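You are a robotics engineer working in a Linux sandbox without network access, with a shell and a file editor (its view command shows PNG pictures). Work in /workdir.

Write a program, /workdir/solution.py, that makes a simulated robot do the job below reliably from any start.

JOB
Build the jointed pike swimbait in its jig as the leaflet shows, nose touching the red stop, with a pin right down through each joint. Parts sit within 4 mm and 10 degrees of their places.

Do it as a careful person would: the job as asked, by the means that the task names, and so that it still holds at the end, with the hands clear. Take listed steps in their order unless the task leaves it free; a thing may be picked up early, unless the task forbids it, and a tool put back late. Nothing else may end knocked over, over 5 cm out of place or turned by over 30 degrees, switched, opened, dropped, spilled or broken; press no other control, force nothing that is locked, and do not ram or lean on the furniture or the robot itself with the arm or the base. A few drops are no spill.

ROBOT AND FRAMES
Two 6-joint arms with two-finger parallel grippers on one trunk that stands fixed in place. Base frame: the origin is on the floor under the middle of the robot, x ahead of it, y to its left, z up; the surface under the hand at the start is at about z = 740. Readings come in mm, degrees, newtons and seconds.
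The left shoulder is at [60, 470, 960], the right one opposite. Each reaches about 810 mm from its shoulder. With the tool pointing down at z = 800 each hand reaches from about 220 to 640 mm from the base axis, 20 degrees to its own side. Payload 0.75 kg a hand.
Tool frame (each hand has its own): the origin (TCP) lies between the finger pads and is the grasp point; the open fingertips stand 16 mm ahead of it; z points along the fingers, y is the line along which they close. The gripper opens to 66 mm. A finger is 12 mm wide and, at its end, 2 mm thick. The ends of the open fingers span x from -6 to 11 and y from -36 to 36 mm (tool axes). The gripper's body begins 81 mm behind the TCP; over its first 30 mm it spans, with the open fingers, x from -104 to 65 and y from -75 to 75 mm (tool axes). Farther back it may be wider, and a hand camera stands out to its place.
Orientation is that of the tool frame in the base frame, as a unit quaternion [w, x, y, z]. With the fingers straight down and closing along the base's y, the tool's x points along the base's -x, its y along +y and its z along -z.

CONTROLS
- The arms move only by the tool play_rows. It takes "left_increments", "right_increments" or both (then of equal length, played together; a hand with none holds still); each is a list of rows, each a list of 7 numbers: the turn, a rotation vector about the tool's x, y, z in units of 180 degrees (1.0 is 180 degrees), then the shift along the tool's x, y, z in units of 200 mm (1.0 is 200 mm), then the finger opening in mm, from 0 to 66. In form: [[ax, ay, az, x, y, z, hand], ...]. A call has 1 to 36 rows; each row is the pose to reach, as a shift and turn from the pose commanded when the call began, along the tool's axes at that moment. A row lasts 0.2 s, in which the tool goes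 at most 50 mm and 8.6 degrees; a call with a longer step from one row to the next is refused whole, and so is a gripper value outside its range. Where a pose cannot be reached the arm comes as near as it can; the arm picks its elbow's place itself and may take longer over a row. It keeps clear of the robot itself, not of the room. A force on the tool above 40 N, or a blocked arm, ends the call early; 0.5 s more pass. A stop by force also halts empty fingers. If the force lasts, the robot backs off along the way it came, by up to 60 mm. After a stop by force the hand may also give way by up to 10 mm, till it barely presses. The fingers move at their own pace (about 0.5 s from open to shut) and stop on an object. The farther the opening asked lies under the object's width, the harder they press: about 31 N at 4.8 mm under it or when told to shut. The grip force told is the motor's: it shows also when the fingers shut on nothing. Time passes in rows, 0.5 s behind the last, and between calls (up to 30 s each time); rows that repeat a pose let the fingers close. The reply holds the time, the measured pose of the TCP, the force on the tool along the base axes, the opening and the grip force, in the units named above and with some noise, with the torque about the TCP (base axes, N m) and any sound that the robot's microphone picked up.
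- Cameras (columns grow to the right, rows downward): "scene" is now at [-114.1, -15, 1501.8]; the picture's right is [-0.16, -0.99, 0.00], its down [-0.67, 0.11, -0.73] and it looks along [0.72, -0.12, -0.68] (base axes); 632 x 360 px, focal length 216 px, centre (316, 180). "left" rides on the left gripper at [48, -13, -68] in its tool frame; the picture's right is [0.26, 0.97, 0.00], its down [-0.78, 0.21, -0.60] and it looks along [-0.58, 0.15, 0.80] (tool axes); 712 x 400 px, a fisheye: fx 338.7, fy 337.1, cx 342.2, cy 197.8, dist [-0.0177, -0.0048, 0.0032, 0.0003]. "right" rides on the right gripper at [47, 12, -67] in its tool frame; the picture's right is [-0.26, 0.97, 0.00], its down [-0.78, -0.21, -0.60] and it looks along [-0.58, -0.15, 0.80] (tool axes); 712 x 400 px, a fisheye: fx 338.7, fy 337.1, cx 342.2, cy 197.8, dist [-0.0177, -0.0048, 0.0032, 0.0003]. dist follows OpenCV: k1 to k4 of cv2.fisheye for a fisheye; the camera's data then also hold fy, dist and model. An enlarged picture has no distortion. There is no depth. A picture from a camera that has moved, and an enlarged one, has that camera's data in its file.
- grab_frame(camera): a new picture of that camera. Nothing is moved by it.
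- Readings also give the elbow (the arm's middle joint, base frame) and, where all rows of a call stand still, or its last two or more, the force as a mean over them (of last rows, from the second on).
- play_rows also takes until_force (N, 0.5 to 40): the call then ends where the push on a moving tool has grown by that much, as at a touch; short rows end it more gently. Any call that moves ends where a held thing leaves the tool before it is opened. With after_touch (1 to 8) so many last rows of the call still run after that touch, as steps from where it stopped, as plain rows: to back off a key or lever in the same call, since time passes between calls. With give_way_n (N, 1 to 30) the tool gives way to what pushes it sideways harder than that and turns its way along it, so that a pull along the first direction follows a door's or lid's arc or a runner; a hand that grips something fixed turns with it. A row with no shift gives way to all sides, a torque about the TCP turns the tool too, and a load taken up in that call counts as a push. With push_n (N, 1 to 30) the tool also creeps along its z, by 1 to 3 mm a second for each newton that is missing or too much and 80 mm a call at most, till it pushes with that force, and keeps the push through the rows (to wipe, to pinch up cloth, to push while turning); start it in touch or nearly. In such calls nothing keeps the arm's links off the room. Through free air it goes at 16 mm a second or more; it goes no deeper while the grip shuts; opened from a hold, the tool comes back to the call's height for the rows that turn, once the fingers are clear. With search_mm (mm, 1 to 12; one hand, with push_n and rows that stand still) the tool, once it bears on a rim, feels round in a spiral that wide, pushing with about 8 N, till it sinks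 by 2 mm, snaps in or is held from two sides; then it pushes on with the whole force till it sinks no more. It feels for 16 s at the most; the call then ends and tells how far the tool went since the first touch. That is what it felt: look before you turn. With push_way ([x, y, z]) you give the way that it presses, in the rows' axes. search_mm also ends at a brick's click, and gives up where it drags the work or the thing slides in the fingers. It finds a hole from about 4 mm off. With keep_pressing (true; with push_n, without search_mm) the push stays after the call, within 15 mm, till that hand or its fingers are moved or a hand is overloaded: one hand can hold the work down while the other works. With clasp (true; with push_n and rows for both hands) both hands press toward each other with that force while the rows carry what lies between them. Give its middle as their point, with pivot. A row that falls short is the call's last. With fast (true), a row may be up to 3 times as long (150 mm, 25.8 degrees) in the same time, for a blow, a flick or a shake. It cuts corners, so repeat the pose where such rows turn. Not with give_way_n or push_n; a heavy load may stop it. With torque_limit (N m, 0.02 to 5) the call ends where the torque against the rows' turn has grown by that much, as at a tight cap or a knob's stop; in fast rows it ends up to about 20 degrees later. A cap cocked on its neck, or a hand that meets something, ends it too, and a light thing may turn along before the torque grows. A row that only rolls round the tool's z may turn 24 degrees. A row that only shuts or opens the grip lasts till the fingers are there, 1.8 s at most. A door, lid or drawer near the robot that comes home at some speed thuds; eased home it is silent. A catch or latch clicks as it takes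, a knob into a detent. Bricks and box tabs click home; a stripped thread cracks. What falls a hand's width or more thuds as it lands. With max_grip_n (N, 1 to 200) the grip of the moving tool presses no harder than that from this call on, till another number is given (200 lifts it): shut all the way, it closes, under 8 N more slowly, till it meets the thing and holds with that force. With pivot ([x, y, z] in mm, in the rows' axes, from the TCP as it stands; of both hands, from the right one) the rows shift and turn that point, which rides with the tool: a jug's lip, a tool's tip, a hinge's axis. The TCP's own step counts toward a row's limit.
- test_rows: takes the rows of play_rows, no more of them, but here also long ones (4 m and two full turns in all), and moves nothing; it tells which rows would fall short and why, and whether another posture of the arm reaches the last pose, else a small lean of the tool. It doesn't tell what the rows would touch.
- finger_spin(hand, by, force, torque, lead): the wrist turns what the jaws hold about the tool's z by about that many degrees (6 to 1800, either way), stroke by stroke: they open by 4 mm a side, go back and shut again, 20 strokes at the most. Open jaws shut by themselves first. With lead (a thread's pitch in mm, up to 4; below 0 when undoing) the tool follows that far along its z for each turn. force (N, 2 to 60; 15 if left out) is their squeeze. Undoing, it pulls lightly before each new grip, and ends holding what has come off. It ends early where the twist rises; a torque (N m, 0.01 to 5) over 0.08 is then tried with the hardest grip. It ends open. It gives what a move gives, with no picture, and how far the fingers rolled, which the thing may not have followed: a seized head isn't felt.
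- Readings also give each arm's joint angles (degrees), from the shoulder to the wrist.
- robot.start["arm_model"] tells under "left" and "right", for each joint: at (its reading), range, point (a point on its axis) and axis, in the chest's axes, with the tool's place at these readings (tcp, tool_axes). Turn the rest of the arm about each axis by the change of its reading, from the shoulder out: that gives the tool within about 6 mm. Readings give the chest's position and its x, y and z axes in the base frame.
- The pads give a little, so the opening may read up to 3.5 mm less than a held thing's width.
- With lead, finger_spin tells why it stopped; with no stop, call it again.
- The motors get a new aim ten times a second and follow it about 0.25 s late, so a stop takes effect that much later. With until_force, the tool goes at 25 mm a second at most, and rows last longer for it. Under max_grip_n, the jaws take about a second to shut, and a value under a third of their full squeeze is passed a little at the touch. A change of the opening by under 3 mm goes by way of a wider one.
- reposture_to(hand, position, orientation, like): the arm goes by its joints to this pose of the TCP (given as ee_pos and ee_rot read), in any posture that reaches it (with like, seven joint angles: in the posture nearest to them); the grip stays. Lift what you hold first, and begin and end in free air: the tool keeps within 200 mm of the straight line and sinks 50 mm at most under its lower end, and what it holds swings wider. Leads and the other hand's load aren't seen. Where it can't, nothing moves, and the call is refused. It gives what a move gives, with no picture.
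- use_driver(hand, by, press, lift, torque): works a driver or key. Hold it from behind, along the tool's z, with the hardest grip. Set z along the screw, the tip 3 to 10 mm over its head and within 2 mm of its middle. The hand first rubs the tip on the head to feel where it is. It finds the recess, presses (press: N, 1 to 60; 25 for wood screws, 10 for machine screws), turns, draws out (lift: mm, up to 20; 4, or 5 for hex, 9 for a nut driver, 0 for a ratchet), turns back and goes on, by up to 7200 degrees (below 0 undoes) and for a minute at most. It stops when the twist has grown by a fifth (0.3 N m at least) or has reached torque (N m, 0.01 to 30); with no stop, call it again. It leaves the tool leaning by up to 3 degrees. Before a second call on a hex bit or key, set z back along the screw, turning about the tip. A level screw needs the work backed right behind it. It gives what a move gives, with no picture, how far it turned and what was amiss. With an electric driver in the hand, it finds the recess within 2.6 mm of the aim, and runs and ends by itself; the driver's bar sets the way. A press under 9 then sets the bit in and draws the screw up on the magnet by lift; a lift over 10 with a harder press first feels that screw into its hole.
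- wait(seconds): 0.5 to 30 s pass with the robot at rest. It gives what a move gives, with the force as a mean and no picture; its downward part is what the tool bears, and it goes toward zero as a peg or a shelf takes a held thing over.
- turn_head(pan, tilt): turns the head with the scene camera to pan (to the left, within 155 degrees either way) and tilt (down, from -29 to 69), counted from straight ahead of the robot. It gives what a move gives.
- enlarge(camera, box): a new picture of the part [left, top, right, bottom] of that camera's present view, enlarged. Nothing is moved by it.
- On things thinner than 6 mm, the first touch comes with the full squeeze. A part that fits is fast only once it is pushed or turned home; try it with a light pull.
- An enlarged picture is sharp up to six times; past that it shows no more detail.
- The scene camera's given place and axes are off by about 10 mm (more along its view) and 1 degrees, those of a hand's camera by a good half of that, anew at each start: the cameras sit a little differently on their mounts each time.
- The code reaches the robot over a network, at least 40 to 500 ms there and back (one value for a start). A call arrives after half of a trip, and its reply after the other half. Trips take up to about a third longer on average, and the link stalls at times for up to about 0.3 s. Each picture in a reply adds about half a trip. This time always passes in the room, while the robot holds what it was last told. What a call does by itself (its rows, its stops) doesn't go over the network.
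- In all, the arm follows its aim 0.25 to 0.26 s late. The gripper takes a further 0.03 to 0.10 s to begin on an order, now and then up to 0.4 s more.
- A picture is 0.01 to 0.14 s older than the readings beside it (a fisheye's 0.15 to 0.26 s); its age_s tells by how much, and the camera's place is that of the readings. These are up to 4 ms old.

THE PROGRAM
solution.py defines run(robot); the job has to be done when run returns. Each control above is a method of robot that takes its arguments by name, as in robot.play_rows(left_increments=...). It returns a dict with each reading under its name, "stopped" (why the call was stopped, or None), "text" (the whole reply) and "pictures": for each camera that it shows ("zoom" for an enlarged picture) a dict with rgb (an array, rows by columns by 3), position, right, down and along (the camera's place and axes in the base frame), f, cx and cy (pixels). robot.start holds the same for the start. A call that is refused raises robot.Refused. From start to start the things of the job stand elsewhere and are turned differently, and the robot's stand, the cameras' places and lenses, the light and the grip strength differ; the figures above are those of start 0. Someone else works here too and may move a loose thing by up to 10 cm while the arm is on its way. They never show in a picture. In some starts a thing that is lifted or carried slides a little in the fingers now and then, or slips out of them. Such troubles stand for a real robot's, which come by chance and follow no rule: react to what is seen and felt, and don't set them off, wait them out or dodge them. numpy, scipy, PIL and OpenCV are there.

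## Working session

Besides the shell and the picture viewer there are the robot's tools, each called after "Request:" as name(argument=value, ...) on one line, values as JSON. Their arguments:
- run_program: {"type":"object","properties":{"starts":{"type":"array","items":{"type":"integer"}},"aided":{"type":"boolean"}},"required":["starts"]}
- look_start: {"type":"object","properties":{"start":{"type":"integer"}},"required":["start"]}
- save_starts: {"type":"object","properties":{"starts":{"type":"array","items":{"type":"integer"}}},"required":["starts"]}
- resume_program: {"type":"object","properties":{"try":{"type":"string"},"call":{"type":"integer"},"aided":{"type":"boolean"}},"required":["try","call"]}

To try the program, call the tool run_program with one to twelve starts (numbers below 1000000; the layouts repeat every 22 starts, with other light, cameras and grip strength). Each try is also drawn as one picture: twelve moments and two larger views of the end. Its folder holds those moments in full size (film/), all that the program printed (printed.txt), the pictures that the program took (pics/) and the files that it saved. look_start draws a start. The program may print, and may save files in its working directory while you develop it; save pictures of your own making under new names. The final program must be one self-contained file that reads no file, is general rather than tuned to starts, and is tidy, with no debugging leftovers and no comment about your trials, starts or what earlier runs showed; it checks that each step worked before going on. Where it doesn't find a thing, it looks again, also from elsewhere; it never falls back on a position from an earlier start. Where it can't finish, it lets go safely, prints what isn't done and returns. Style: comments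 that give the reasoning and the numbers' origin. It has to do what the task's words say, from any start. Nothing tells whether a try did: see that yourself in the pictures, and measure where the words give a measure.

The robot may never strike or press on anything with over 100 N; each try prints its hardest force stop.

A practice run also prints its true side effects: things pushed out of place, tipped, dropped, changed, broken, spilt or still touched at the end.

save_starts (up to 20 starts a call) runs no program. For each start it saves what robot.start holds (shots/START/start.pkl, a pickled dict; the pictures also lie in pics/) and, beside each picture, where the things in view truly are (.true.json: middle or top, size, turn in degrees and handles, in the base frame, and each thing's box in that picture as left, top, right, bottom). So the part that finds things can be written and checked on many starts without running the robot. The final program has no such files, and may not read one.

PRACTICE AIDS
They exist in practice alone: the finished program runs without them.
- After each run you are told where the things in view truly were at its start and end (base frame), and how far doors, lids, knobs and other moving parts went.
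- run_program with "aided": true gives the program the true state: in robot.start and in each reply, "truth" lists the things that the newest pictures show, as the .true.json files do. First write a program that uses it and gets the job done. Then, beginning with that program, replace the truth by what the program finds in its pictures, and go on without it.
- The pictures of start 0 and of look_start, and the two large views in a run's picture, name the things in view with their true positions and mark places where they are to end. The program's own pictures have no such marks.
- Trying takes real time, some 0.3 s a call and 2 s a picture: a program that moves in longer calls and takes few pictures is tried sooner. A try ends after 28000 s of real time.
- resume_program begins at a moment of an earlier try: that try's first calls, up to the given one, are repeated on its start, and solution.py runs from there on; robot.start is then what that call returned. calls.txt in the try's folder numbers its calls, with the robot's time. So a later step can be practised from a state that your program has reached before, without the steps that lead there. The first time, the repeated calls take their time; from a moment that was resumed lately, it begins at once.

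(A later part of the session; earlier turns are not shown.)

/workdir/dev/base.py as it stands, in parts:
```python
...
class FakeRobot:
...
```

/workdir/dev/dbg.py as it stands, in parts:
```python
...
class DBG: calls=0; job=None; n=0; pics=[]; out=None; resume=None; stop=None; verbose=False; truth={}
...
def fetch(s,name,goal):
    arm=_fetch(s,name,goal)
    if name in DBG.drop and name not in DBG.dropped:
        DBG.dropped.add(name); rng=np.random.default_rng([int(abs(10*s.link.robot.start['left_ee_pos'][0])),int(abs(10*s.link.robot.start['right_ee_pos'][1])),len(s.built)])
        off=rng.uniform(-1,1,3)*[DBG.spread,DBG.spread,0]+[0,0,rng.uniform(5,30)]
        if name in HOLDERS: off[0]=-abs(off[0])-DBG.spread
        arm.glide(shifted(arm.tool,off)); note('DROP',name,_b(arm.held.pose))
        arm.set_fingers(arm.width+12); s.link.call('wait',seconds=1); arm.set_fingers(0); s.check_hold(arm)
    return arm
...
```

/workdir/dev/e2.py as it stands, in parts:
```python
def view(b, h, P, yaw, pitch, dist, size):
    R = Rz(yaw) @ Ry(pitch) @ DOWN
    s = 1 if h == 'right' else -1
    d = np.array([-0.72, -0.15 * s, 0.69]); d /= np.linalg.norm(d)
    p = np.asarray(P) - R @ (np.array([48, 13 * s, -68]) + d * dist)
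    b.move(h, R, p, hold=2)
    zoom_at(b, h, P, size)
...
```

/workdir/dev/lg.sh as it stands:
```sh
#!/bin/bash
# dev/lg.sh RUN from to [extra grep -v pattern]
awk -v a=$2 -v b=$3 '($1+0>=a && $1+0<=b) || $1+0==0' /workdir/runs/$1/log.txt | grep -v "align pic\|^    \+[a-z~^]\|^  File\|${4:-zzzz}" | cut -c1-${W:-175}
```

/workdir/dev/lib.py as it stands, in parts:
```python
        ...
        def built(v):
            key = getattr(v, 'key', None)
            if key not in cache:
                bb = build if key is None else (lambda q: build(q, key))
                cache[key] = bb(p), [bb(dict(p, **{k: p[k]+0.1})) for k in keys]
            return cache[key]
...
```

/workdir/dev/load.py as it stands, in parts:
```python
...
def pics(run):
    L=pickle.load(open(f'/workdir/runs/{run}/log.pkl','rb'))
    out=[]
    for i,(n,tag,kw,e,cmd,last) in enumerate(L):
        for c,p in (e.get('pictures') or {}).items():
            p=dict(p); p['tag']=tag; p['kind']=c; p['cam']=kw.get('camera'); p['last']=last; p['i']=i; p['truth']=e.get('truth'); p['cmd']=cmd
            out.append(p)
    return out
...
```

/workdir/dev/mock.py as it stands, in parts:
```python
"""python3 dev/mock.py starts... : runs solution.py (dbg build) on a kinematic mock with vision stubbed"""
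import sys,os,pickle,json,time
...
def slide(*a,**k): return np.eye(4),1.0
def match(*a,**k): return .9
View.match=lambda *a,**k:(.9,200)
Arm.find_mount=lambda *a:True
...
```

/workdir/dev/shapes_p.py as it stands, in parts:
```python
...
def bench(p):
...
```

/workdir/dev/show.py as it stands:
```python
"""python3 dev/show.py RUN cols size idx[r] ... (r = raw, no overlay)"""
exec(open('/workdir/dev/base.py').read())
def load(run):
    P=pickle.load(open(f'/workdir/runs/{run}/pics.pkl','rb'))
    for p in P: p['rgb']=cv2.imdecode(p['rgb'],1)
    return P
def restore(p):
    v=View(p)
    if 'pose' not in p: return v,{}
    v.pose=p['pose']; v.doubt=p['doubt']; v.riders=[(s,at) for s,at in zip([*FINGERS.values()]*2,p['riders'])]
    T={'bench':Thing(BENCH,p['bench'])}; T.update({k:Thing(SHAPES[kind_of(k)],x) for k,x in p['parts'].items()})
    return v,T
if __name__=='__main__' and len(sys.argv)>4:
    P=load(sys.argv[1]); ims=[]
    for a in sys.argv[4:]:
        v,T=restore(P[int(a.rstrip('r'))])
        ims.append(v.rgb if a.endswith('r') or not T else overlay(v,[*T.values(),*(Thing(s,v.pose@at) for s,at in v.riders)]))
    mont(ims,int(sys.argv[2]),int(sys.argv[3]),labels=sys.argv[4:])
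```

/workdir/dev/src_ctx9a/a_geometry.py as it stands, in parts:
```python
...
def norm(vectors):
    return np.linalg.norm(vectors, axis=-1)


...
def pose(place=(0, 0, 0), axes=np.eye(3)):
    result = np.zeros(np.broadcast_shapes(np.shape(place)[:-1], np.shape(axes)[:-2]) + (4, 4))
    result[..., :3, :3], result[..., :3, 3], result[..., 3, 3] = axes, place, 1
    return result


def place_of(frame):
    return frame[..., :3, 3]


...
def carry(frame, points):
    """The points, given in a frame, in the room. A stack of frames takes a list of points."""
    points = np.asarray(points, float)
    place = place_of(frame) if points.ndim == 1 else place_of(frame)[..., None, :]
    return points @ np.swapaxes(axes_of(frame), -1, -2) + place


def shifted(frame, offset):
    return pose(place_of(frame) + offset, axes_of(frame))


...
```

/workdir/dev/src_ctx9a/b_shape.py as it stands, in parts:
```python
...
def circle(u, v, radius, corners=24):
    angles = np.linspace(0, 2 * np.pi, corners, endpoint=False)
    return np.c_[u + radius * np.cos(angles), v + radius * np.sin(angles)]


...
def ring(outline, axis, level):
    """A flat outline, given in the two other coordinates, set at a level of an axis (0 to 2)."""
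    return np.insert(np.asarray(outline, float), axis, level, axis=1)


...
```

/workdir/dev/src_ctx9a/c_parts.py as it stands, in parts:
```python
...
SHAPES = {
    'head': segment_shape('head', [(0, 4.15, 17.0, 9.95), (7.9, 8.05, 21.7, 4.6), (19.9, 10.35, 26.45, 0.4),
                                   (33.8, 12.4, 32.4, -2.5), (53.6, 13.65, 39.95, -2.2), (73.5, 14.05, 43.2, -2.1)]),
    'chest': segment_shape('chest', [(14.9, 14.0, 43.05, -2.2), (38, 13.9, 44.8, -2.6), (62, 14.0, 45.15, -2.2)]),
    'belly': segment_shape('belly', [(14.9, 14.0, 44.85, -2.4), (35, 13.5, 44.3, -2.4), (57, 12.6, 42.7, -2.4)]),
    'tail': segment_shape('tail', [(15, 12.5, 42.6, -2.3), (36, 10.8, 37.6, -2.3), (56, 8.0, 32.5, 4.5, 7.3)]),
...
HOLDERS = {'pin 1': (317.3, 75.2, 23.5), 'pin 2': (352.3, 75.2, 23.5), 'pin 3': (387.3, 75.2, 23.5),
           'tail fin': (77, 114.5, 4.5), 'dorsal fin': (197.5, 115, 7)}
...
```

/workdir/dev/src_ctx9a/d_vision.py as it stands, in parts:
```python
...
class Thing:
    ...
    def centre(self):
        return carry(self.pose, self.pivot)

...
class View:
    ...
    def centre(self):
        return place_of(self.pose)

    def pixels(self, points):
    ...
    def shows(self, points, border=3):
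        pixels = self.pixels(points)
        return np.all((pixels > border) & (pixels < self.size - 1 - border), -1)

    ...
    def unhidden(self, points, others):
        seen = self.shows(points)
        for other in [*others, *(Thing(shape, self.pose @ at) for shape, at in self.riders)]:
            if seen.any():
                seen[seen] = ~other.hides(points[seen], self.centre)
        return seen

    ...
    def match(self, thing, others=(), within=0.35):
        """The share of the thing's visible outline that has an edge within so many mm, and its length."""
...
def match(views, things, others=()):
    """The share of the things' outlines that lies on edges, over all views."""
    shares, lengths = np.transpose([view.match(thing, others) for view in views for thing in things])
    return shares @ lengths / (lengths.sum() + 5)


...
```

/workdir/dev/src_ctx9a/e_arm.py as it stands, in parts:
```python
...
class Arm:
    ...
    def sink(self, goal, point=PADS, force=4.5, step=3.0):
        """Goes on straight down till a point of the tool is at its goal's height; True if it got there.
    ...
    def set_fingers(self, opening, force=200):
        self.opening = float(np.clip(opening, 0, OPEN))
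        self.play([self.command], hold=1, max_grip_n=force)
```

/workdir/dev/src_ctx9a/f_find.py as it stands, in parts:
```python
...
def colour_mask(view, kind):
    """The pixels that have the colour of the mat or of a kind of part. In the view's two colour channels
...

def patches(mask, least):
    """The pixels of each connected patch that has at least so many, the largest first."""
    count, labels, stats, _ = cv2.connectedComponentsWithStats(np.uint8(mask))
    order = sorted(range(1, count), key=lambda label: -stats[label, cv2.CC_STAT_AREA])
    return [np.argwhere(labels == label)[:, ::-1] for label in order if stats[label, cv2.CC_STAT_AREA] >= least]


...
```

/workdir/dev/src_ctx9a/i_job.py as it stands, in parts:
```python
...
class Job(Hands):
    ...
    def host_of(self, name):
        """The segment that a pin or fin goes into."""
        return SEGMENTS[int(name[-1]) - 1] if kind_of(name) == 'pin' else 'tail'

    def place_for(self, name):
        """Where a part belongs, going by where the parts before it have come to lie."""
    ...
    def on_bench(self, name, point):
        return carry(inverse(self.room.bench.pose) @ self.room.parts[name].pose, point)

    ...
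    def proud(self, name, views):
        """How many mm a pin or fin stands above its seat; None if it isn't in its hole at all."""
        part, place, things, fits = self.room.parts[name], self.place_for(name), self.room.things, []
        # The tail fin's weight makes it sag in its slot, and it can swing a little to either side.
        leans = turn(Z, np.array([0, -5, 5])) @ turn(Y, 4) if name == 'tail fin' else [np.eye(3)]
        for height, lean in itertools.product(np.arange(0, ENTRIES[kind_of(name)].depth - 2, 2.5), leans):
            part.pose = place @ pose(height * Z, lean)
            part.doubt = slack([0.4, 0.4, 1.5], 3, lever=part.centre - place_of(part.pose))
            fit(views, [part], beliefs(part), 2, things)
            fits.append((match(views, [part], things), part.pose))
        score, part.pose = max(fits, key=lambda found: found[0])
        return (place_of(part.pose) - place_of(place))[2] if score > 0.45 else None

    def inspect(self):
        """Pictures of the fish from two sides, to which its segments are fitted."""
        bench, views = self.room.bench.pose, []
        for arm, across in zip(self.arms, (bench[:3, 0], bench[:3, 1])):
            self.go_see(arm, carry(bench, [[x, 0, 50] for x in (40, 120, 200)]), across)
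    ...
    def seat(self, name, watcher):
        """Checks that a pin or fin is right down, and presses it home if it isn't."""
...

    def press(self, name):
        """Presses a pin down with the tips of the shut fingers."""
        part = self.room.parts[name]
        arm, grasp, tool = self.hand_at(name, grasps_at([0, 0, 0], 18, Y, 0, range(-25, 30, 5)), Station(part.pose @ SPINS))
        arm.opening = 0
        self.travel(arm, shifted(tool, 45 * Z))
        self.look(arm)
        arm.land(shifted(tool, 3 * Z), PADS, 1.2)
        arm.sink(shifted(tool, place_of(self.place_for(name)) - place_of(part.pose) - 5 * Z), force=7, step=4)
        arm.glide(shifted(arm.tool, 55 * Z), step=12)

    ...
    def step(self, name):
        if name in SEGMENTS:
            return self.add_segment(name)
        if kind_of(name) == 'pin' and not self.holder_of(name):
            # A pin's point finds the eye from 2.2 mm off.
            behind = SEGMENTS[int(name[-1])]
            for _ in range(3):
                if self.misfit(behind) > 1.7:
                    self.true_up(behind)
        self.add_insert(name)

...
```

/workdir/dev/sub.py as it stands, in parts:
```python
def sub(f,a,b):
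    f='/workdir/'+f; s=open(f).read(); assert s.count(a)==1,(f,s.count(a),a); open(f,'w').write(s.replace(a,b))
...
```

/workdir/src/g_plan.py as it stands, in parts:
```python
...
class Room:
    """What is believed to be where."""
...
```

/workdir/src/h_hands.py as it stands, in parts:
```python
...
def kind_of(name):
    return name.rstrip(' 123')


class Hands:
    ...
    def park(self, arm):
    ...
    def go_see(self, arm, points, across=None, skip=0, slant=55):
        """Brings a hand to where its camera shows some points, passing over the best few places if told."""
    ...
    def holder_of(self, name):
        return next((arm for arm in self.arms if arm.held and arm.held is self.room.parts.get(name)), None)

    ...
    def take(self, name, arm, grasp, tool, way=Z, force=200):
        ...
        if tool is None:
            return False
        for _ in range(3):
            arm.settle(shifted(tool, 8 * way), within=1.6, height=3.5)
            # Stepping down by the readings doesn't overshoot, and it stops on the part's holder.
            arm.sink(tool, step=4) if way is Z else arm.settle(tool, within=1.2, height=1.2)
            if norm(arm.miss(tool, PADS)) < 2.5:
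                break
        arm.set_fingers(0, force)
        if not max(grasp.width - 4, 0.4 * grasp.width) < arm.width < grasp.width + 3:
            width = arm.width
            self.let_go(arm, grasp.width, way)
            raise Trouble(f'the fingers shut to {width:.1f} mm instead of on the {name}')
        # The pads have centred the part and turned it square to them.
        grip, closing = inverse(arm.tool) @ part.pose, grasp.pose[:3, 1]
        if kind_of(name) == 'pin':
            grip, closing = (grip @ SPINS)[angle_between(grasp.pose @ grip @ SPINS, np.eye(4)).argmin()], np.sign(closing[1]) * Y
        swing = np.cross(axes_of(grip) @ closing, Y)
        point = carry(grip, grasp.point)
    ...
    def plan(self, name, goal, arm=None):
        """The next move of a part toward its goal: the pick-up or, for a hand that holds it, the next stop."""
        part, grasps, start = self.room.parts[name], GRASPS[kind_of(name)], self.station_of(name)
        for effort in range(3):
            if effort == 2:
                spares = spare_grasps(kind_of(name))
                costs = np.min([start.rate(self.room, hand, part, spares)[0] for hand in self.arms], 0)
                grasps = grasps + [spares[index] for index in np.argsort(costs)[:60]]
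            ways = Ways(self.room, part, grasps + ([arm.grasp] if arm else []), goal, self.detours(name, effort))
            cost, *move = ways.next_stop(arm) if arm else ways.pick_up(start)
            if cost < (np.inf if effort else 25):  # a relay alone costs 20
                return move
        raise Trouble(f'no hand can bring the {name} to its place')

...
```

```bash
cd /workdir && cat > /tmp/e.py <<'EOF'
exec(open('/workdir/dev/sub.py').read())
sub('src/h_hands.py',"""                grasps = grasps + [spares[index] for index in np.argsort(costs)[:60]]
""","""                grasps = grasps + [grasp for grasp, cost in zip(spares, costs) if not grasp.fee or cost < min(costs) + 6]
""")
EOF
python3 /tmp/e.py; python3 dev/t10.py 1 24 "pin 1" 20 330 -50 100 2>&1 | sed 's/  */ /g; s/\[ /[/g' | cut -c1-170 > /tmp/o1.txt & python3 dev/t10.py 3 12 "chest" 0 240 45 100 2>&1 | sed 's/  */ /g; s/\[ /[/g' | cut -c1-170 > /tmp/o2.txt; wait; awk 'NR%2==0 || /FAIL/ || /^bad/' /tmp/o1.txt; cat /tmp/o2.txt
```

```text
0 [147 32 3] [517 29]: FAIL 2s
1 [245 31 1] [516 -69]: take[r t30^ f18 e82 [0 0 -30]] to[r t30^ f25 e87] take[l t35^ f20 e79 [0 0 -3]] to[l t55v f32 e99] 19s
3 [213 67 -15] [552 -88]: take[r t33^ f8 e50 [0 0 -14]] to[r t30^ f26 e88] take[l t35^ f19 e85 [0 0 -3]] to[l t55v f29 e92] 20s
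5 [178 63 -15] [548 -3]: take[l t33v f3 e39 [0 0 -22]] to[l t30v f36 e107] take[l t35^ f32 e103 [0 0 -3]] to[l t55v f32 e99] 18s
7 [269 -21 1] [464 -43]: take[l t21v f14 e54 [0 0 -3]] to[l t60^ f32 e105] 0s
9 [218 71 -15] [556 -43]: take[r t34^ f9 e53 [0 0 -14]] to[r t30^ f20 e90] take[l t35^ f18 e98 [0 0 -3]] to[l t55v f32 e99] 18s
11 [96 65 -15] [550 79]: take[l t19^ f11 e52 [0 0 -14]] to[l t15^ f35 e113] take[l t35^ f35 e113 [0 0 -3]] to[l t55v f32 e99] 15s
13 [289 45 -15] [530 -163]: take[r t19v f26 e82 [0 0 -22]] to[r t15v f29 e92] take[l t35^ f19 e85 [0 0 -3]] to[l t55v f29 e92] 16s
15 [260 69 -15] [554 -85]: take[r t21v f15 e60 [0 0 -3]] to[r t65^ f13 e67] 3s
17 [177 68 -15] [553 49]: take[l t26^ f8 e49 [0 0 -14]] to[l t30^ f37 e113] take[l t35^ f37 e116 [0 0 -3]] to[l t55v f35 e104] 14s
19 [59 60 -15] [545 117]: take[l t19^ f14 e66 [0 0 -14]] to[l t15^ f35 e113] take[l t35^ f35 e113 [0 0 -3]] to[l t55v f32 e99] 15s
21 [176 -47 -15] [438 -1]: take[l t27v f21 e75 [0 0 -30]] to[l t30v f32 e127] take[l t35^ f30 e101 [0 0 -3]] to[l t55v f32 e99] 13s
23 [85 86 -15] [571 41]: take[l t34^ f9 e53 [0 0 -22]] to[l t30^ f37 e113] take[l t35^ f37 e116 [0 0 -3]] to[l t55v f29 e92] 14s
bad 1
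0 [23 69 5] [554 153]: take[l t0v f7 e39 [33 0 22]] to[l t0v f8 e38] 0s
1 [38 85 -3] [570 137]: take[l t20v f19 e66 [33 0 22]] to[l t20v f40 e112] take[l t40v f34 e114 [33 0 22]] to[l t50^ f35 e126] take[l t50v f31 e122 [33 0 22]] to[l t40^ f
2 [124 69 1] [554 101]: take[l t21^ f7 e42 [33 0 22]] to[l t40^ f36 e116] take[l t40^ f36 e117 [33 0 22]] to[l t50v f33 e108] take[l t50v f31 e114 [33 0 22]] to[l t40^ f2
3 [174 98 7] [583 -49]: take[r t23^ f2 e32 [33 0 22]] to[r t20^ f7 e38] 5s
4 [167 61 1] [546 8]: take[l t42v f5 e45 [33 0 22]] to[l t40^ f30 e120] take[l t50v f28 e126 [33 0 22]] to[l t40^ f23 e78] 10s
5 [234 67 -3] [552 -58]: take[l t50^ f6 e53 [33 0 22]] to[l t40v f25 e123] take[l t50v f31 e122 [33 0 22]] to[l t40^ f23 e78] 10s
6 [140 71 -3] [556 35]: take[l t45v f13 e64 [6 0 19]] to[l t45^ f35 e121] take[l t50v f28 e126 [33 0 22]] to[l t40^ f23 e78] 18s
7 [7 84 -3] [569 218]: take[l t30^ f20 e73 [33 0 22]] to[l t60v f24 e116] take[l t50v f33 e108 [33 0 22]] to[l t40^ f27 e87] 10s
8 [159 99 -3] [584 -33]: take[r t40v f5 e45 [33 0 22]] to[r t50^ f16 e73] take[l t40v f13 e60 [33 0 22]] to[l t50^ f18 e73] 9s
9 [151 64 -3] [549 24]: take[l t31v f9 e49 [6 0 19]] to[l t60^ f40 e128] take[l t50v f31 e122 [33 0 22]] to[l t40^ f23 e78] 18s
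10 [52 91 5] [576 123]: take[l t19v f14 e54 [33 0 22]] to[l t10v f15 e52] 0s
11 [164 90 14] [575 12]: take[l t41^ f7 e47 [33 0 22]] to[l t40^ f25 e124] take[l t50v f31 e122 [33 0 22]] to[l t40^ f23 e78] 9s
bad 0
```

```bash
cd /workdir && cat > /tmp/d.py <<'EOF'
exec(open('/workdir/dev/show.py').read().split("\nif __name__")[0])
def tint(v,part,kind,things):
    pts=carry(part.pose,np.c_[circle(0,0,2.2,12),np.zeros(12)]) if kind=='pin' else carry(part.pose,part.shape.few)
    pts=pts[v.unhidden(pts,[t for t in things if t is not part])]
    if not len(pts): return -1
    u,w=np.int32(v.pixels(pts).round()).T
    return colour_mask(v,kind)[w,u].mean()
for run in sys.argv[1:]:
    P=load(run); o=[];e=[]
    job=Job(FakeRobot(0))
    for i,p in enumerate(P):
        if p.get('tag')=='proud':
            v,T=restore(p); job.room=Room(T.pop('bench'),job.arms); job.room.parts=T
            for n in HOLDERS:
                if n not in T or job.host_of(n) not in T or norm(place_of(T[job.host_of(n)].pose)[:1]-job.room.bench.centre[:1])>90: continue
                pl=job.place_for(n)
                if not v.shows(place_of(pl),30) or abs(job.on_bench(job.host_of(n),[0,0,0])[1])>9 or abs(job.on_bench(job.host_of(n),[0,0,0])[2])>3: continue
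                if norm(place_of(T[n].pose)-place_of(pl))<8: o.append('%s%.1f'%(n[0],tint(v,T[n],kind_of(n),job.room.things)))
                else:
                    old=T[n].pose; r=job.proud(n,[v]); e.append('%s:%s/%.2f/%.1f'%(n,r if r is None else round(r,1),match([v],[T[n]],job.room.things),tint(v,T[n],kind_of(n),job.room.things))); T[n].pose=old
    print(run,'in',' '.join(o),'| empty',e,flush=True)
EOF
python3 /tmp/d.py 031_start66 031_start68 031_start69 031_start72 031_start73 031_start79 031_start80
```

```text
031_start66 in p1.0 p-1.0 p1.0 p1.0 p0.9 t0.5 p0.9 t0.3 d0.7 p0.9 p0.9 p0.9 p0.8 t0.5 d0.7 p0.9 p1.0 p1.0 p0.9 p1.0 t0.2 d0.4 p0.9 p1.0 p0.8 t0.4 d0.8 p1.0 p1.0 p1.0 p1.0 p1.0 t0.7 d0.6 p0.9 p0.9 p0.9 t0.4 d0.4 p0.9 p1.0 p1.0 p1.0 p0.9 t0.5 d0.6 | empty ['pin 2:1.3/0.48/0.0', 'pin 3:-2.8/0.56/0.0', 'tail fin:None/0.21/0.0', 'dorsal fin:None/0.07/0.0', 'dorsal fin:None/0.14/0.0']
031_start68 in p1.0 p0.6 p1.0 p1.0 p1.0 t0.7 p1.0 t0.6 p1.0 p1.0 t0.7 d0.6 p1.0 p1.0 p1.0 t0.7 d0.7 p0.6 p1.0 p1.0 d0.6 p0.3 p0.9 p1.0 t0.7 d0.6 p1.0 p1.0 p1.0 t0.7 d0.7 p0.6 p1.0 p1.0 d0.6 p0.8 p1.0 p1.0 t0.8 d0.7 p1.0 p1.0 p1.0 t0.7 d0.7 p1.0 p1.0 p1.0 p1.0 p1.0 t0.4 d0.7 p1.0 t0.4 d0.8 p1.0 t0.7 d0.7 p0.6 p0.9 t0.6 d0.7 p0.9 p1.0 p1.0 p1.0 p1.0 t0.0 d0.5 p0.9 p1.0 t0.7 d0.9 p0.8 p1.0 p1.0 p1.0 p1.0 t0.6 d0.6 p0.9 p1.0 t0.6 d0.8 p1.0 p1.0 p1.0 p1.0 p1.0 t0.6 d0.6 | empty ['pin 2:1.1/0.47/0.0', 'pin 3:-3.0/0.57/0.0', 'tail fin:None/0.27/0.0', 'dorsal fin:None/0.10/0.0', 'dorsal fin:None/0.13/0.0', 'dorsal fin:None/0.17/0.1']
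031_start69 in p1.0 p-1.0 p1.0 p1.0 p1.0 t0.6 p1.0 t0.4 d0.6 p1.0 p1.0 p1.0 t0.4 d0.6 p0.9 p1.0 p1.0 d0.5 p1.0 p1.0 p1.0 d0.6 p1.0 p1.0 p1.0 t0.6 d0.7 p1.0 p1.0 p1.0 p1.0 p1.0 t0.4 d0.6 | empty ['pin 2:1.1/0.49/0.0', 'pin 3:-1.2/0.51/0.0', 'tail fin:None/0.31/0.0', 'dorsal fin:None/0.23/0.0', 'dorsal fin:None/0.15/0.0']
031_start72 in p1.0 p1.0 p0.0 p1.0 p1.0 t0.5 p1.0 t0.6 d0.6 p0.9 p1.0 t0.5 d0.7 p0.6 p0.9 p1.0 d0.5 p0.4 p1.0 p1.0 t0.5 d0.6 p1.0 p1.0 p1.0 t0.5 d0.6 p1.0 p1.0 p1.0 p1.0 p0.9 t0.5 d0.5 | empty ['pin 2:-1.0/0.53/0.0', 'pin 3:-3.2/0.60/0.0', 'tail fin:None/0.19/0.0', 'dorsal fin:None/0.24/0.0', 'dorsal fin:None/0.14/0.0']
031_start73 in p1.0 p1.0 p-1.0 p1.0 p1.0 p1.0 t0.6 p1.0 t0.7 d0.6 p1.0 p1.0 p1.0 t0.5 d0.7 p0.9 p1.0 p1.0 d0.6 p0.8 p1.0 p1.0 d0.6 p0.8 p1.0 p1.0 t0.5 d0.7 p0.9 p1.0 p1.0 p0.9 p0.8 t0.7 d0.7 | empty ['pin 2:1.7/0.50/0.0', 'pin 2:-2.2/0.54/0.0', 'pin 3:-2.9/0.54/0.0', 'pin 3:-2.0/0.56/0.0', 'tail fin:None/0.33/0.0', 'dorsal fin:None/0.21/0.0', 'tail fin:8.1/0.77/0.7', 'dorsal fin:2.6/0.46/0.2', 'dorsal fin:None/0.17/0.0']
031_start79 in p1.0 p1.0 p-1.0 p1.0 t0.7 p0.9 t0.6 d0.6 p1.0 p1.0 p1.0 t0.5 d0.8 p0.8 p1.0 p1.0 d0.5 p0.9 p1.0 p1.0 d0.5 | empty ['pin 2:-0.7/0.53/0.0', 'pin 3:-3.0/0.57/0.0', 'tail fin:None/0.31/0.0', 'dorsal fin:None/0.13/0.0', 'dorsal fin:None/0.14/0.0']
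031_start80 in p1.0 p1.0 p1.0 p1.0 p1.0 p1.0 t0.6 p1.0 t0.6 d0.7 p1.0 p1.0 p1.0 p1.0 p1.0 t0.2 d0.6 p1.0 p1.0 p1.0 p1.0 p0.9 t0.5 d0.4 p1.0 p1.0 t0.6 d0.7 p0.9 p1.0 p1.0 p1.0 p1.0 t0.5 d0.6 p1.0 p1.0 t0.6 d0.7 p1.0 p1.0 p1.0 p1.0 p1.0 t0.5 d0.6 | empty ['pin 2:0.4/0.51/0.0', 'pin 2:-2.0/0.57/0.0', 'pin 3:-3.2/0.61/0.0', 'pin 3:-1.8/0.53/0.0', 'tail fin:None/0.22/0.0', 'dorsal fin:None/0.13/0.0', 'dorsal fin:None/0.42/0.2']
```

```bash
cd /workdir && cat > /tmp/e.py <<'EOF'
exec(open('/workdir/dev/sub.py').read())
sub('src/f_find.py','''def patches(mask, least):''','''def tint(view, thing, kind, others):
    """The share of a fin, or of the top of a pin's head, that shows in its colour."""
    points = carry(thing.pose, ring(circle(0, 0, 2.2, 12), 2, 0) if kind == 'pin' else thing.shape.few)
    points = points[view.unhidden(points, [other for other in others if other is not thing])]
    columns, rows = np.int32(view.pixels(points).round()).T
    return colour_mask(view, kind)[rows, columns].sum() / (len(points) + 1)


def patches(mask, least):''')
sub('src/i_job.py','''            fits.append((match(views, [part], things), part.pose))
        score, part.pose = max(fits, key=lambda found: found[0])
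        return (place_of(part.pose) - place_of(place))[2] if score > 0.45 else None
''','''            fits.append((match(views, [part], things), part.pose))
        for score, part.pose in sorted(fits, key=lambda found: -found[0]):
            # An empty recess has the outline of a pin's head, but not its colour.
            if score > 0.45 and any(tint(view, part, kind_of(name), things) > 0.25 for view in views):
                return (place_of(part.pose) - place_of(place))[2]
        part.pose = place
        return None
''')
sub('src/i_job.py','''        if kind_of(name) == 'pin' and not self.holder_of(name):
''','''        if name not in self.room.parts and self.has_dropped_in(name):
            return
        if kind_of(name) == 'pin' and not self.holder_of(name):
''')
sub('src/i_job.py','''    def press(self, name):''','''    def has_dropped_in(self, name):
        """Whether a pin or fin that has gone missing has fallen into its hole."""
        place = self.place_for(name)
        watcher, farther = sorted(self.arms, key=lambda arm: norm(arm.shoulder - place_of(place)))
        self.park(farther)
        self.go_see(watcher, place_of(place) + np.outer([5, 25], Z), place[:3, 1])
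        self.room.parts[name] = Thing(SHAPES[kind_of(name)], place)
        self.built.append(name)
        with contextlib.suppress(Trouble):
            self.seat(name, watcher)
        return name in self.built

    def press(self, name):''')
sub('src/h_hands.py','''                break
        arm.set_fingers(0, force)
''','''                break
        if name in HOLDERS and abs(part.pose[2, 2]) < 0.7 and way is Z:
            arm.sink(shifted(tool, -5 * Z), force=3.5, step=2)  # a thin thing is only caught with the tips on the ground
        arm.set_fingers(0, force)
''')
sub('dev/mock.py',"def match(*a,**k): return .9","def match(*a,**k): return .9\ndef tint(*a,**k): return .9")
sub('dev/dbg.py',"        if name in HOLDERS: off[0]=-abs(off[0])-DBG.spread\n","        if name in HOLDERS and rng.random()<.5: off[2]=-8\n")
EOF
python3 /tmp/e.py && python3 dev/build.py dbg.py && python3 dev/mock.py 0 6 && python3 dev/build.py dbg.py "DBG.drop=('head','chest','pin 1','belly','pin 2','tail','pin 3')" && cp -r src/* dev/src_ctx9a/
```

```text
2500 lines
The swimbait is built.
start 0 built 9 calls 336 sim 474 cpu 12
The swimbait is built.
start 6 built 9 calls 349 sim 494 cpu 17
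2503 lines
```

Request:
run_program(starts=[88,89,90,91], aided=true)

```text
start 88: the program ran to its end; ended at 2235 s after 1048 calls; force stops 0; side effects: none; picture: runs/033_start88/film.png
truly, at the start (base frame, mm): pike head middle [379.0, 300.0, 761.0], turned -109.0 degrees; pike chest segment middle [467.0, 223.0, 773.0], turned -5.0 degrees; pike belly segment middle [389.0, 1.0, 762.0], turned -178.0 degrees; pike tail segment middle [585.0, 369.0, 772.0], turned 75.0 degrees; tail fin middle [600.0, 72.0, 774.0], turned -90.0 degrees; dorsal fin middle [600.0, -22.0, 779.0], turned -90.0 degrees; swimbait jig middle [485.0, 47.0, 771.0], turned -90.0 degrees; swimbait board middle [530.0, 50.0, 756.0], turned -90.0 degrees; black lead middle [521.0, -415.0, 742.0]
truly, at the end (base frame, mm): pike head middle [486.0, 138.0, 790.0], turned -90.0 degrees; pike chest segment middle [485.0, 83.0, 791.0], turned -90.0 degrees; pike belly segment middle [486.0, 35.0, 791.0], turned -90.0 degrees; pike tail segment middle [486.0, -9.0, 790.0], turned -90.0 degrees; hinge pin middle [486.0, 59.0, 794.0], turned 101.0 degrees; hinge pin middle [535.0, 22.0, 754.0], turned 153.0 degrees; tail fin middle [600.0, 72.0, 774.0], turned -90.0 degrees; dorsal fin middle [600.0, -22.0, 779.0], turned -90.0 degrees; yellow lead middle [520.0, 515.0, 742.0]; black lead middle [521.0, 600.0, 742.0]; yellow lead middle [520.0, -500.0, 742.0]; black lead middle [521.0, -415.0, 742.0]; yellow plug middle [648.0, 535.0, 747.0], turned -90.0 degrees; yellow plug middle [648.0, 495.0, 747.0], turned -90.0 degrees; black plug middle [646.0, 580.0, 747.0], turned -90.0 degrees; black plug middle [646.0, 620.0, 747.0], turned -90.0 degrees
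head: the head has slipped out of the left hand
chest: the chest has slipped out of the left hand
pin 1: the pin 1 has slipped out of the right hand
belly: the belly has slipped out of the right hand
pin 2: the pin 2 has slipped out of the right hand
tail: the tail has slipped out of the left hand
pin 3: the pin 3 has slipped out of the right hand
pin 3: no hand can bring the pin 3 to its place
pin 3: no hand can bring the pin 3 to its place
pin 3: no hand can bring the pin 3 to its place
pin 3: no hand can bring the pin 3 to its place
pin 3: no hand can bring the pin 3 to its place
pin 3: no hand can bring the pin 3 to its place
pin 3: no hand can bring the pin 3 to its place
Not done: the pin 3 is not in; the tail fin is not in; the dorsal fin is not in.

start 89: the program ran to its end; ended at 1851 s after 674 calls; force stops 0; side effects: none; picture: runs/033_start89/film.png
truly, at the start (base frame, mm): pike head middle [455.0, 333.0, 772.0], turned -76.0 degrees; pike chest segment middle [609.0, 330.0, 773.0], turned -9.0 degrees; pike belly segment middle [442.0, -223.0, 773.0], turned 150.0 degrees; pike tail segment middle [519.0, 341.0, 772.0], turned -115.0 degrees; tail fin middle [600.0, 72.0, 774.0], turned -90.0 degrees; dorsal fin middle [600.0, -22.0, 779.0], turned -90.0 degrees; swimbait jig middle [485.0, 47.0, 771.0], turned -90.0 degrees; swimbait board middle [530.0, 50.0, 756.0], turned -90.0 degrees
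truly, at the end (base frame, mm): pike head middle [483.0, 139.0, 790.0], turned -90.0 degrees; pike chest segment middle [483.0, 83.0, 791.0], turned -90.0 degrees; pike belly segment middle [442.0, -223.0, 773.0], turned 150.0 degrees; pike tail segment middle [519.0, 341.0, 772.0], turned -115.0 degrees; hinge pin middle [559.0, -174.0, 772.0], turned -90.0 degrees; hinge pin middle [559.0, -209.0, 772.0], turned -90.0 degrees; tail fin middle [600.0, 72.0, 774.0], turned -90.0 degrees; dorsal fin middle [600.0, -22.0, 779.0], turned -90.0 degrees; yellow lead middle [520.0, 515.0, 742.0]; yellow lead middle [520.0, -500.0, 742.0]; black lead middle [521.0, 600.0, 742.0]; black lead middle [521.0, -415.0, 742.0]; yellow plug middle [648.0, 535.0, 747.0], turned -90.0 degrees; black plug middle [646.0, 580.0, 747.0], turned -90.0 degrees; yellow plug middle [648.0, 495.0, 747.0], turned -90.0 degrees; yellow plug middle [648.0, -520.0, 747.0], turned -90.0 degrees
head: the head has slipped out of the left hand
chest: the chest has slipped out of the left hand
pin 1: the pin 1 has slipped out of the right hand
pin 1: no hand can bring the pin 1 to its place
pin 1: the pin 1 is nowhere to be seen
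pin 1: no hand can bring the pin 1 to its place
pin 1: no hand can bring the pin 1 to its place
pin 1: no hand can bring the pin 1 to its place
pin 1: no hand can bring the pin 1 to its place
pin 1: no hand can bring the pin 1 to its place
Not done: the pin 1 is not in; the belly is not in; the pin 2 is not in; the tail is not in; the pin 3 is not in; the tail fin is not in; the dorsal fin is not in.

start 90: the program ran to its end; ended at 266 s after 121 calls; force stops 0; side effects: none; picture: runs/033_start90/film.png
truly, at the start (base frame, mm): pike head middle [588.0, 174.0, 772.0], turned 177.0 degrees; pike chest segment middle [607.0, 276.0, 773.0], turned -134.0 degrees; pike belly segment middle [382.0, 155.0, 765.0], turned -25.0 degrees; pike tail segment middle [526.0, 433.0, 751.0], turned 34.0 degrees; hinge pin middle [559.0, -139.0, 772.0], turned -90.0 degrees; hinge pin middle [559.0, -174.0, 772.0], turned -90.0 degrees; hinge pin middle [559.0, -209.0, 772.0], turned -90.0 degrees; tail fin middle [600.0, 72.0, 774.0], turned -90.0 degrees; swimbait jig middle [485.0, 47.0, 771.0], turned -90.0 degrees; swimbait board middle [530.0, 50.0, 756.0], turned -90.0 degrees; black lead middle [521.0, -415.0, 742.0]; black plug middle [646.0, -395.0, 747.0], turned -90.0 degrees; swimbait leaflet middle [783.0, 81.0, 873.0], turned -88.0 degrees; yellow lead middle [520.0, -500.0, 742.0]; yellow lead middle [520.0, 515.0, 742.0]; black plug middle [646.0, -435.0, 747.0], turned -90.0 degrees
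truly, at the end (base frame, mm): pike head middle [314.0, 50.0, 752.0], turned 17.0 degrees; pike chest segment middle [607.0, 276.0, 773.0], turned -134.0 degrees; pike belly segment middle [382.0, 155.0, 765.0], turned -25.0 degrees; pike tail segment middle [526.0, 433.0, 751.0], turned 34.0 degrees; hinge pin middle [559.0, -139.0, 772.0], turned -90.0 degrees; hinge pin middle [559.0, -174.0, 772.0], turned -90.0 degrees; hinge pin middle [559.0, -209.0, 772.0], turned -90.0 degrees; tail fin middle [600.0, 72.0, 774.0], turned -90.0 degrees; dorsal fin middle [600.0, -22.0, 779.0], turned -90.0 degrees; yellow lead middle [520.0, -500.0, 742.0]; yellow lead middle [520.0, 515.0, 742.0]; black lead middle [521.0, 600.0, 742.0]; black lead middle [521.0, -415.0, 742.0]; yellow plug middle [648.0, -520.0, 747.0], turned -90.0 degrees; yellow plug middle [648.0, -480.0, 747.0], turned -90.0 degrees; yellow plug middle [648.0, 535.0, 747.0], turned -90.0 degrees
head: the head has slipped out of the left hand
head: the fingers shut to 47.9 mm instead of on the head
head: the fingers shut to 47.8 mm instead of on the head
head: the part in the left hand can't be made out
head: the part in the left hand can't be made out
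head: the part in the left hand can't be made out
head: the part in the left hand can't be made out
head: the part in the left hand can't be made out
Not done: the head is not in; the chest is not in; the pin 1 is not in; the belly is not in; the pin 2 is not in; the tail is not in; the pin 3 is not in; the tail fin is not in; the dorsal fin is not in.

start 91: the program ran to its end; ended at 1035 s after 499 calls; force stops 0; side effects: pk chest is still touched; picture: runs/033_start91/film.png
truly, at the start (base frame, mm): pike head middle [402.0, 339.0, 771.0], turned 150.0 degrees; pike chest segment middle [484.0, 357.0, 773.0], turned 95.0 degrees; pike belly segment middle [440.0, -220.0, 773.0], turned 14.0 degrees; pike tail segment middle [447.0, 267.0, 772.0], turned -50.0 degrees; tail fin middle [600.0, 72.0, 774.0], turned -90.0 degrees; dorsal fin middle [600.0, -22.0, 779.0], turned -90.0 degrees; swimbait jig middle [485.0, 47.0, 771.0], turned -90.0 degrees; swimbait board middle [530.0, 50.0, 756.0], turned -90.0 degrees
truly, at the end (base frame, mm): pike head middle [486.0, 139.0, 790.0], turned -91.0 degrees; pike chest segment middle [191.0, 287.0, 761.0], turned -90.0 degrees; pike belly segment middle [440.0, -220.0, 773.0], turned 14.0 degrees; pike tail segment middle [447.0, 267.0, 772.0], turned -50.0 degrees; tail fin middle [600.0, 72.0, 774.0], turned -90.0 degrees; yellow lead middle [520.0, -500.0, 742.0]; yellow lead middle [520.0, 515.0, 742.0]; black lead middle [521.0, 600.0, 742.0]; black lead middle [521.0, -415.0, 742.0]; yellow plug middle [648.0, -520.0, 747.0], turned -90.0 degrees; yellow plug middle [648.0, -480.0, 747.0], turned -90.0 degrees; black plug middle [646.0, -435.0, 747.0], turned -90.0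 degrees; yellow plug middle [648.0, 535.0, 747.0], turned -90.0 degrees; yellow plug middle [648.0, 495.0, 747.0], turned -90.0 degrees; black plug middle [646.0, -395.0, 747.0], turned -90.0 degrees
head: the head has slipped out of the left hand
chest: the chest has slipped out of the left hand
chest: the left arm was stopped (stopped in row 6 (left hand): the held thing left the tool; the commanded pose is now the measured one)
chest: the chest is nowhere to be seen
chest: the chest is nowhere to be seen
chest: the chest is nowhere to be seen
chest: the chest is nowhere to be seen
chest: the chest is nowhere to be seen
chest: the chest is nowhere to be seen
Not done: the chest is not in; the pin 1 is not in; the belly is not in; the pin 2 is not in; the tail is not in; the pin 3 is not in; the tail fin is not in; the dorsal fin is not in.
```

```bash
cd /workdir && cat > dev/ev.sh <<'EOF'
#!/bin/bash
# dev/ev.sh RUN from to [more patterns] : events
awk -v a=$2 -v b=$3 '($1+0>=a && $1+0<=b)' /workdir/runs/$1/log.txt | grep "DROP\|FOUND\|TRUE \|TROUBLE\|take \|NOT TAKEN\|TRUE_UP\|PRESS${4:+\\|$4}" | sed 's/  */ /g; s/\[ /[/g; s/\. / /g; s/\.\]/]/g; s/camera //; s/TROUBLE/!/' | awk '{$2=""; print}' | cut -c1-${W:-130}
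EOF
chmod +x dev/ev.sh; dev/ev.sh 033_start90 36 121 "identify\|grip\|fingers"| head -40; echo; dev/ev.sh 033_start91 100 200 "identify\|grip\|travel" | head -40
```

```text
37  fingers l F[-2.5 3.1 -1.2] w0.0 g21
37  ! the head has slipped out of the left hand
39  fingers l F[-5.8 5.4 -1.5] w16.1 g0
40  TRUE head [40 -5 16] y2 t69;
42  identify [13] [43.8 15.2 -2.3] r[-0 0.69 head centre [38.6 7.4 11.7] yaw -2 tilt 114
47  identify [14, 15] [51.7 -4 11.7] r[-0 0.48 head centre [39.9 -5.1 17.1] yaw 2 tilt 68
47  identify [15, 14] [50.5 -2.9 11.7] r[-0 0.49 head centre [39.8 -5.2 17.1] yaw 2 tilt 68
47  FOUND head [39.8 -5.2 17.1]
47  TRUE head [40 -5 16] y2 t69;
47  take head left at [55 0 20.1] tilt 39 up
57  fingers l F[-0.9 2.3 3.5] w47.9 g28
59  fingers l F[-0.3 0.6 0.8] w56.6 g0
60  ! the fingers shut to 47.9 mm instead of on the head
60  take head left at [55 0 20.1] tilt 52 up
71  fingers l F[-1.9 0.7 2 ] w47.8 g28
73  fingers l F[-1.1 -0.4 -0.8] w56.6 g0
74  ! the fingers shut to 47.8 mm instead of on the head
74  take head left at [55 0 20.1] tilt 44 down
83  fingers l F[0.8 1.9 2 ] w38.4 g28
86  ! the part in the left hand can't be made out
89  ! the part in the left hand can't be made out
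92  ! the part in the left hand can't be made out
95  ! the part in the left hand can't be made out
98  ! the part in the left hand can't be made out
119  fingers l F[-0.1 0.6 0.2] w54.3 g0

103  take chest left at [33 0 22] tilt 20 up
104  travel l [-177.7 1.3 66.7] r[7.2 -159.9 0.4] miss [5.6 -2.2 -1.5] q [-23 33 88 18 69 52] F[0.7 0.3 1.4] w65.6 g0
114  travel l [110.8 0.5 83.4] r[-177.3 -0 -31.1] miss [1.3 -1.1 -1 ] q [-38 46 61 -19 62 -123] F[-3.7 2.7 -0.1] w26.6 g32
115  grip chest pics [26] 0.73 moved (tool axes) [0.1 0.4 -0.1 -0.3 0.2 -0.4]
116  DROP chest [64.5 24.7 70.7] r[-1.3 -0.7 0.2]
119  ! the chest has slipped out of the left hand
125  TRUE chest seg [106 26 23] y-96 t90;
126  identify [29] [96.1 35.2 -2.3] r[0 0.67 chest centre [105.6 30.1 18.3] yaw -97 tilt 90
130  identify [30, 31] [105.7 26.8 18.3] r[0.55 chest centre [105.9 26 22.7] yaw -97 tilt 91
130  identify [31, 30] [95.8 18.1 18.3] r[0 0.31 tail centre [107.1 29 23.7] yaw -97 tilt 95
130  identify [31, 30] [124.4 12.5 18.3] r[0.53 chest centre [105.9 26 22.7] yaw -97 tilt 91
130  FOUND chest [105.9 26 22.7]
130  TRUE chest seg [106 26 23] y-96 t90;
130  take chest left at [33 0 22.2] tilt 9 down
131  travel l [105.9 24.6 90 ] r[-114.8 128.4 7.6] miss [2.4 -1.7 1.2] q [-43 53 43 4 76 -40] F[-6.6 6.4 -1.4] w65.7 g0
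139  travel l [-125.8 -133.7 50.2] r[179.3 0.2 -15.4] miss [4.2 -0.2 2.2] q [-35 17 118 9 51 -133] F[3.6 -2 -2.4] w42.4 g32
140  grip chest pics [34] 0.78 moved (tool axes) [-0.4 0.3 -0.4 -0.7 -0.7 0.3]
141  ! the left arm was stopped (stopped in row 6 (left hand): the held thing left the tool; the commanded pose is now the measure
141  ! the chest has slipped out of the left hand
147  TRUE chest seg [-110 -294 -8] y2 t165;
```

```bash
cd /workdir && W=150 dev/lg.sh 033_start91 139 146 | sed 's/  */ /g'; W=170 dev/lg.sh 033_start90 47 86 "glide" | sed 's/  */ /g; s/\[ /[/g'; python3 - <<'EOF'
import pickle
P=pickle.load(open('/workdir/runs/033_start90/pics.pkl','rb')); print([(i,p['call'],p['cam'][0]) for i,p in enumerate(P) if 45<p['call']<90])
EOF
```

```text
 139 318.1 travel l [-125.8 -133.7 50.2] r[179.3 0.2 -15.4] miss [ 4.2 -0.2 2.2] q [ -35. 17. 118. 9. 51. -133.] F[ 3.6 -2. -2.4] w42.4
 140 318.1 grip chest pics [34] 0.78 moved (tool axes) [-0.4 0.3 -0.4 -0.7 -0.7 0.3]
 141 320.7 REPLY play_rows stopped in row 6 (left hand): the held thing left the tool; the commanded pose is now the measured one ["left joints allow
 141 320.7 TROUBLE the left arm was stopped (stopped in row 6 (left hand): the held thing left the tool; the commanded pose is now the measured one)
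 141 320.7 TROUBLE the chest has slipped out of the left hand
 143 322.9 fingers l F[ 1.4 -1.1 -1.1] w15.8 g0
 144 324.6 glide l miss [-0.2 0.6 2.2] F[ 0.1 0.8 -2.7] w15.8 g0 
 144 324.6 === CHECKPOINT chest real 514 cpu 110
 144 324.6 TRUTH head [38. 1. 21.] y-1 t0;
 47 106.2 identify [14, 15] [51.7 -4. 11.7] r[-0. 0.48 head centre [39.9 -5.1 17.1] yaw 2 tilt 68
 47 106.2 identify [15, 14] [50.5 -2.9 11.7] r[-0. 0.49 head centre [39.8 -5.2 17.1] yaw 2 tilt 68
 47 106.2 FOUND head [39.8 -5.2 17.1]
 47 106.2 TRUE head [40. -5. 16.] y2 t69;
 47 106.2 take head left at [55. 0. 20.1] tilt 39 camera up
 50 145.1 travel l [48.4 -3.1 79.6] r[168.3 5. 60.3] miss [0.8 0.5 0.9] q [-28. 36. 88. -47. 47. -91.] F[-4.4 1.2 1.1] w65.6 g0
 51 145.1 track head pics [16] 0.54 [3.3 14.9 6.7] r[70.3 -1.1 2.4] moved [0.5 -0.4 -1.8 -0.8 -2.3 -0.5]
 52 146.8 settle l None 1 miss [-0.7 0.1 0.3] F[1.1 0.1 1.3] w55.9 g0
 53 146.8 track head pics [17] 0.55 [3.4 14.8 6.7] r[70.4 -1.1 2.5] moved [-0. -0.1 -0. -0.1 -0.1 0.1]
 54 148.3 settle l None 1 miss [-0.1 -1.1 -0.6] F[-0.6 0.6 1.2] w55.9 g0
 56 150.4 sink l True 2 miss [-0. -0.8 -0.4] F[-1.1 1.7 2.3] w56.0 g0
 57 151.6 fingers l F[-0.9 2.3 3.5] w47.9 g28
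 59 154.1 fingers l F[-0.3 0.6 0.8] w56.6 g0
 60 155.8 TROUBLE the fingers shut to 47.9 mm instead of on the head
 60 155.8 === CHECKPOINT head real 240 cpu 52
 60 155.8 TRUTH head [40. -7. 16.] y4 t71;
 60 155.8 take head left at [55. 0. 20.1] tilt 52 camera up
 61 160.8 travel l [47.6 -2.1 75.9] r[157.6 2.7 76.3] miss [1.5 1.1 2.5] q [-24. 39. 90. -64. 52. -74.] F[-4.2 1.2 0.8] w65.9 g0
 62 160.8 track head pics [18] 0.57 [2. 12.7 5.2] r[71.2 -0.6 5.1] moved [-0.8 0.9 -1. -1. -0.8 2.2]
 63 162.5 settle l None 1 miss [-0.2 -1.2 -0.8] F[0.7 -0.5 1.4] w56.6 g0
 64 162.5 track head pics [19] 0.61 [1.8 12.7 5.3] r[71.6 -1.3 5.9] moved [0.1 0.3 0.6 -1. -0.4 0.3]
 67 165.7 settle l None 3 miss [0. -0.8 -0.6] F[0.7 -0.4 0. ] w56.6 g0
 70 168.8 sink l True 3 miss [0.1 0. -0.9] F[-2.3 1.1 1.6] w56.6 g0
 71 170.1 fingers l F[-1.9 0.7 2. ] w47.8 g28
 73 172.1 fingers l F[-1.1 -0.4 -0.8] w56.6 g0
 74 173.8 TROUBLE the fingers shut to 47.8 mm instead of on the head
 74 173.8 === CHECKPOINT head real 265 cpu 56
 74 173.8 TRUTH head [40. -7. 16.] y3 t69;
 74 173.8 take head left at [55. 0. 20.1] tilt 44 camera down
 76 183.7 travel l [50.7 -1.7 81. ] r[-1.3 135.7 -5.5] miss [-0.1 2. 1.4] q [-26. 38. 87. -54. 50. 97.] F[-1.5 1. 1.3] w65.6 g0
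 77 183.7 track head pics [20] 0.64 [4.3 13.2 5.2] r[70.2 -1.2 4.2] moved [-0.2 -2.3 -0.3 0.9 1.4 -1.3]
 78 185.4 settle l None 1 miss [-0.2 -1. -0.1] F[-4. 2.5 1.1] w56.9 g0
 79 185.4 track head pics [21] 0.58 [5.7 14.8 5.7] r[69.3 -1.6 3.2] moved [1.1 -1. 0.6 0.3 0.9 -1. ]
 80 186.9 settle l None 1 miss [0.2 -0.2 1.1] F[-5.6 2.5 1.5] w56.9 g0
 82 189.0 sink l True 2 miss [0.5 -0.3 0.5] F[-3.4 2.1 1.8] w56.9 g0
 83 190.8 fingers l F[0.8 1.9 2. ] w38.4 g28
 85 200.1 travel l [-151.9 -30.9 58.3] r[-66.1 -115.3 -31.2] miss [1.3 0.7 0.1] q [-42. 25. 123. 81. 46. 42.] F[1.5 -0.1 1. ] w38.4 g28
 86 200.1 TROUBLE the part in the left hand can't be made out
[(15, 47, 'l'), (16, 51, 'l'), (17, 53, 'l'), (18, 62, 'l'), (19, 64, 'l'), (20, 77, 'l'), (21, 79, 'l'), (22, 86, 'l'), (23, 89, 'l')]
```

```bash
cd /workdir && grep -h "REPLY" runs/033_start91/log.txt | sed -n 2,3p | cut -c1-700; python3 dev/show.py 033_start90 3 440 21 21r 22r
```

```text
(no output)
```

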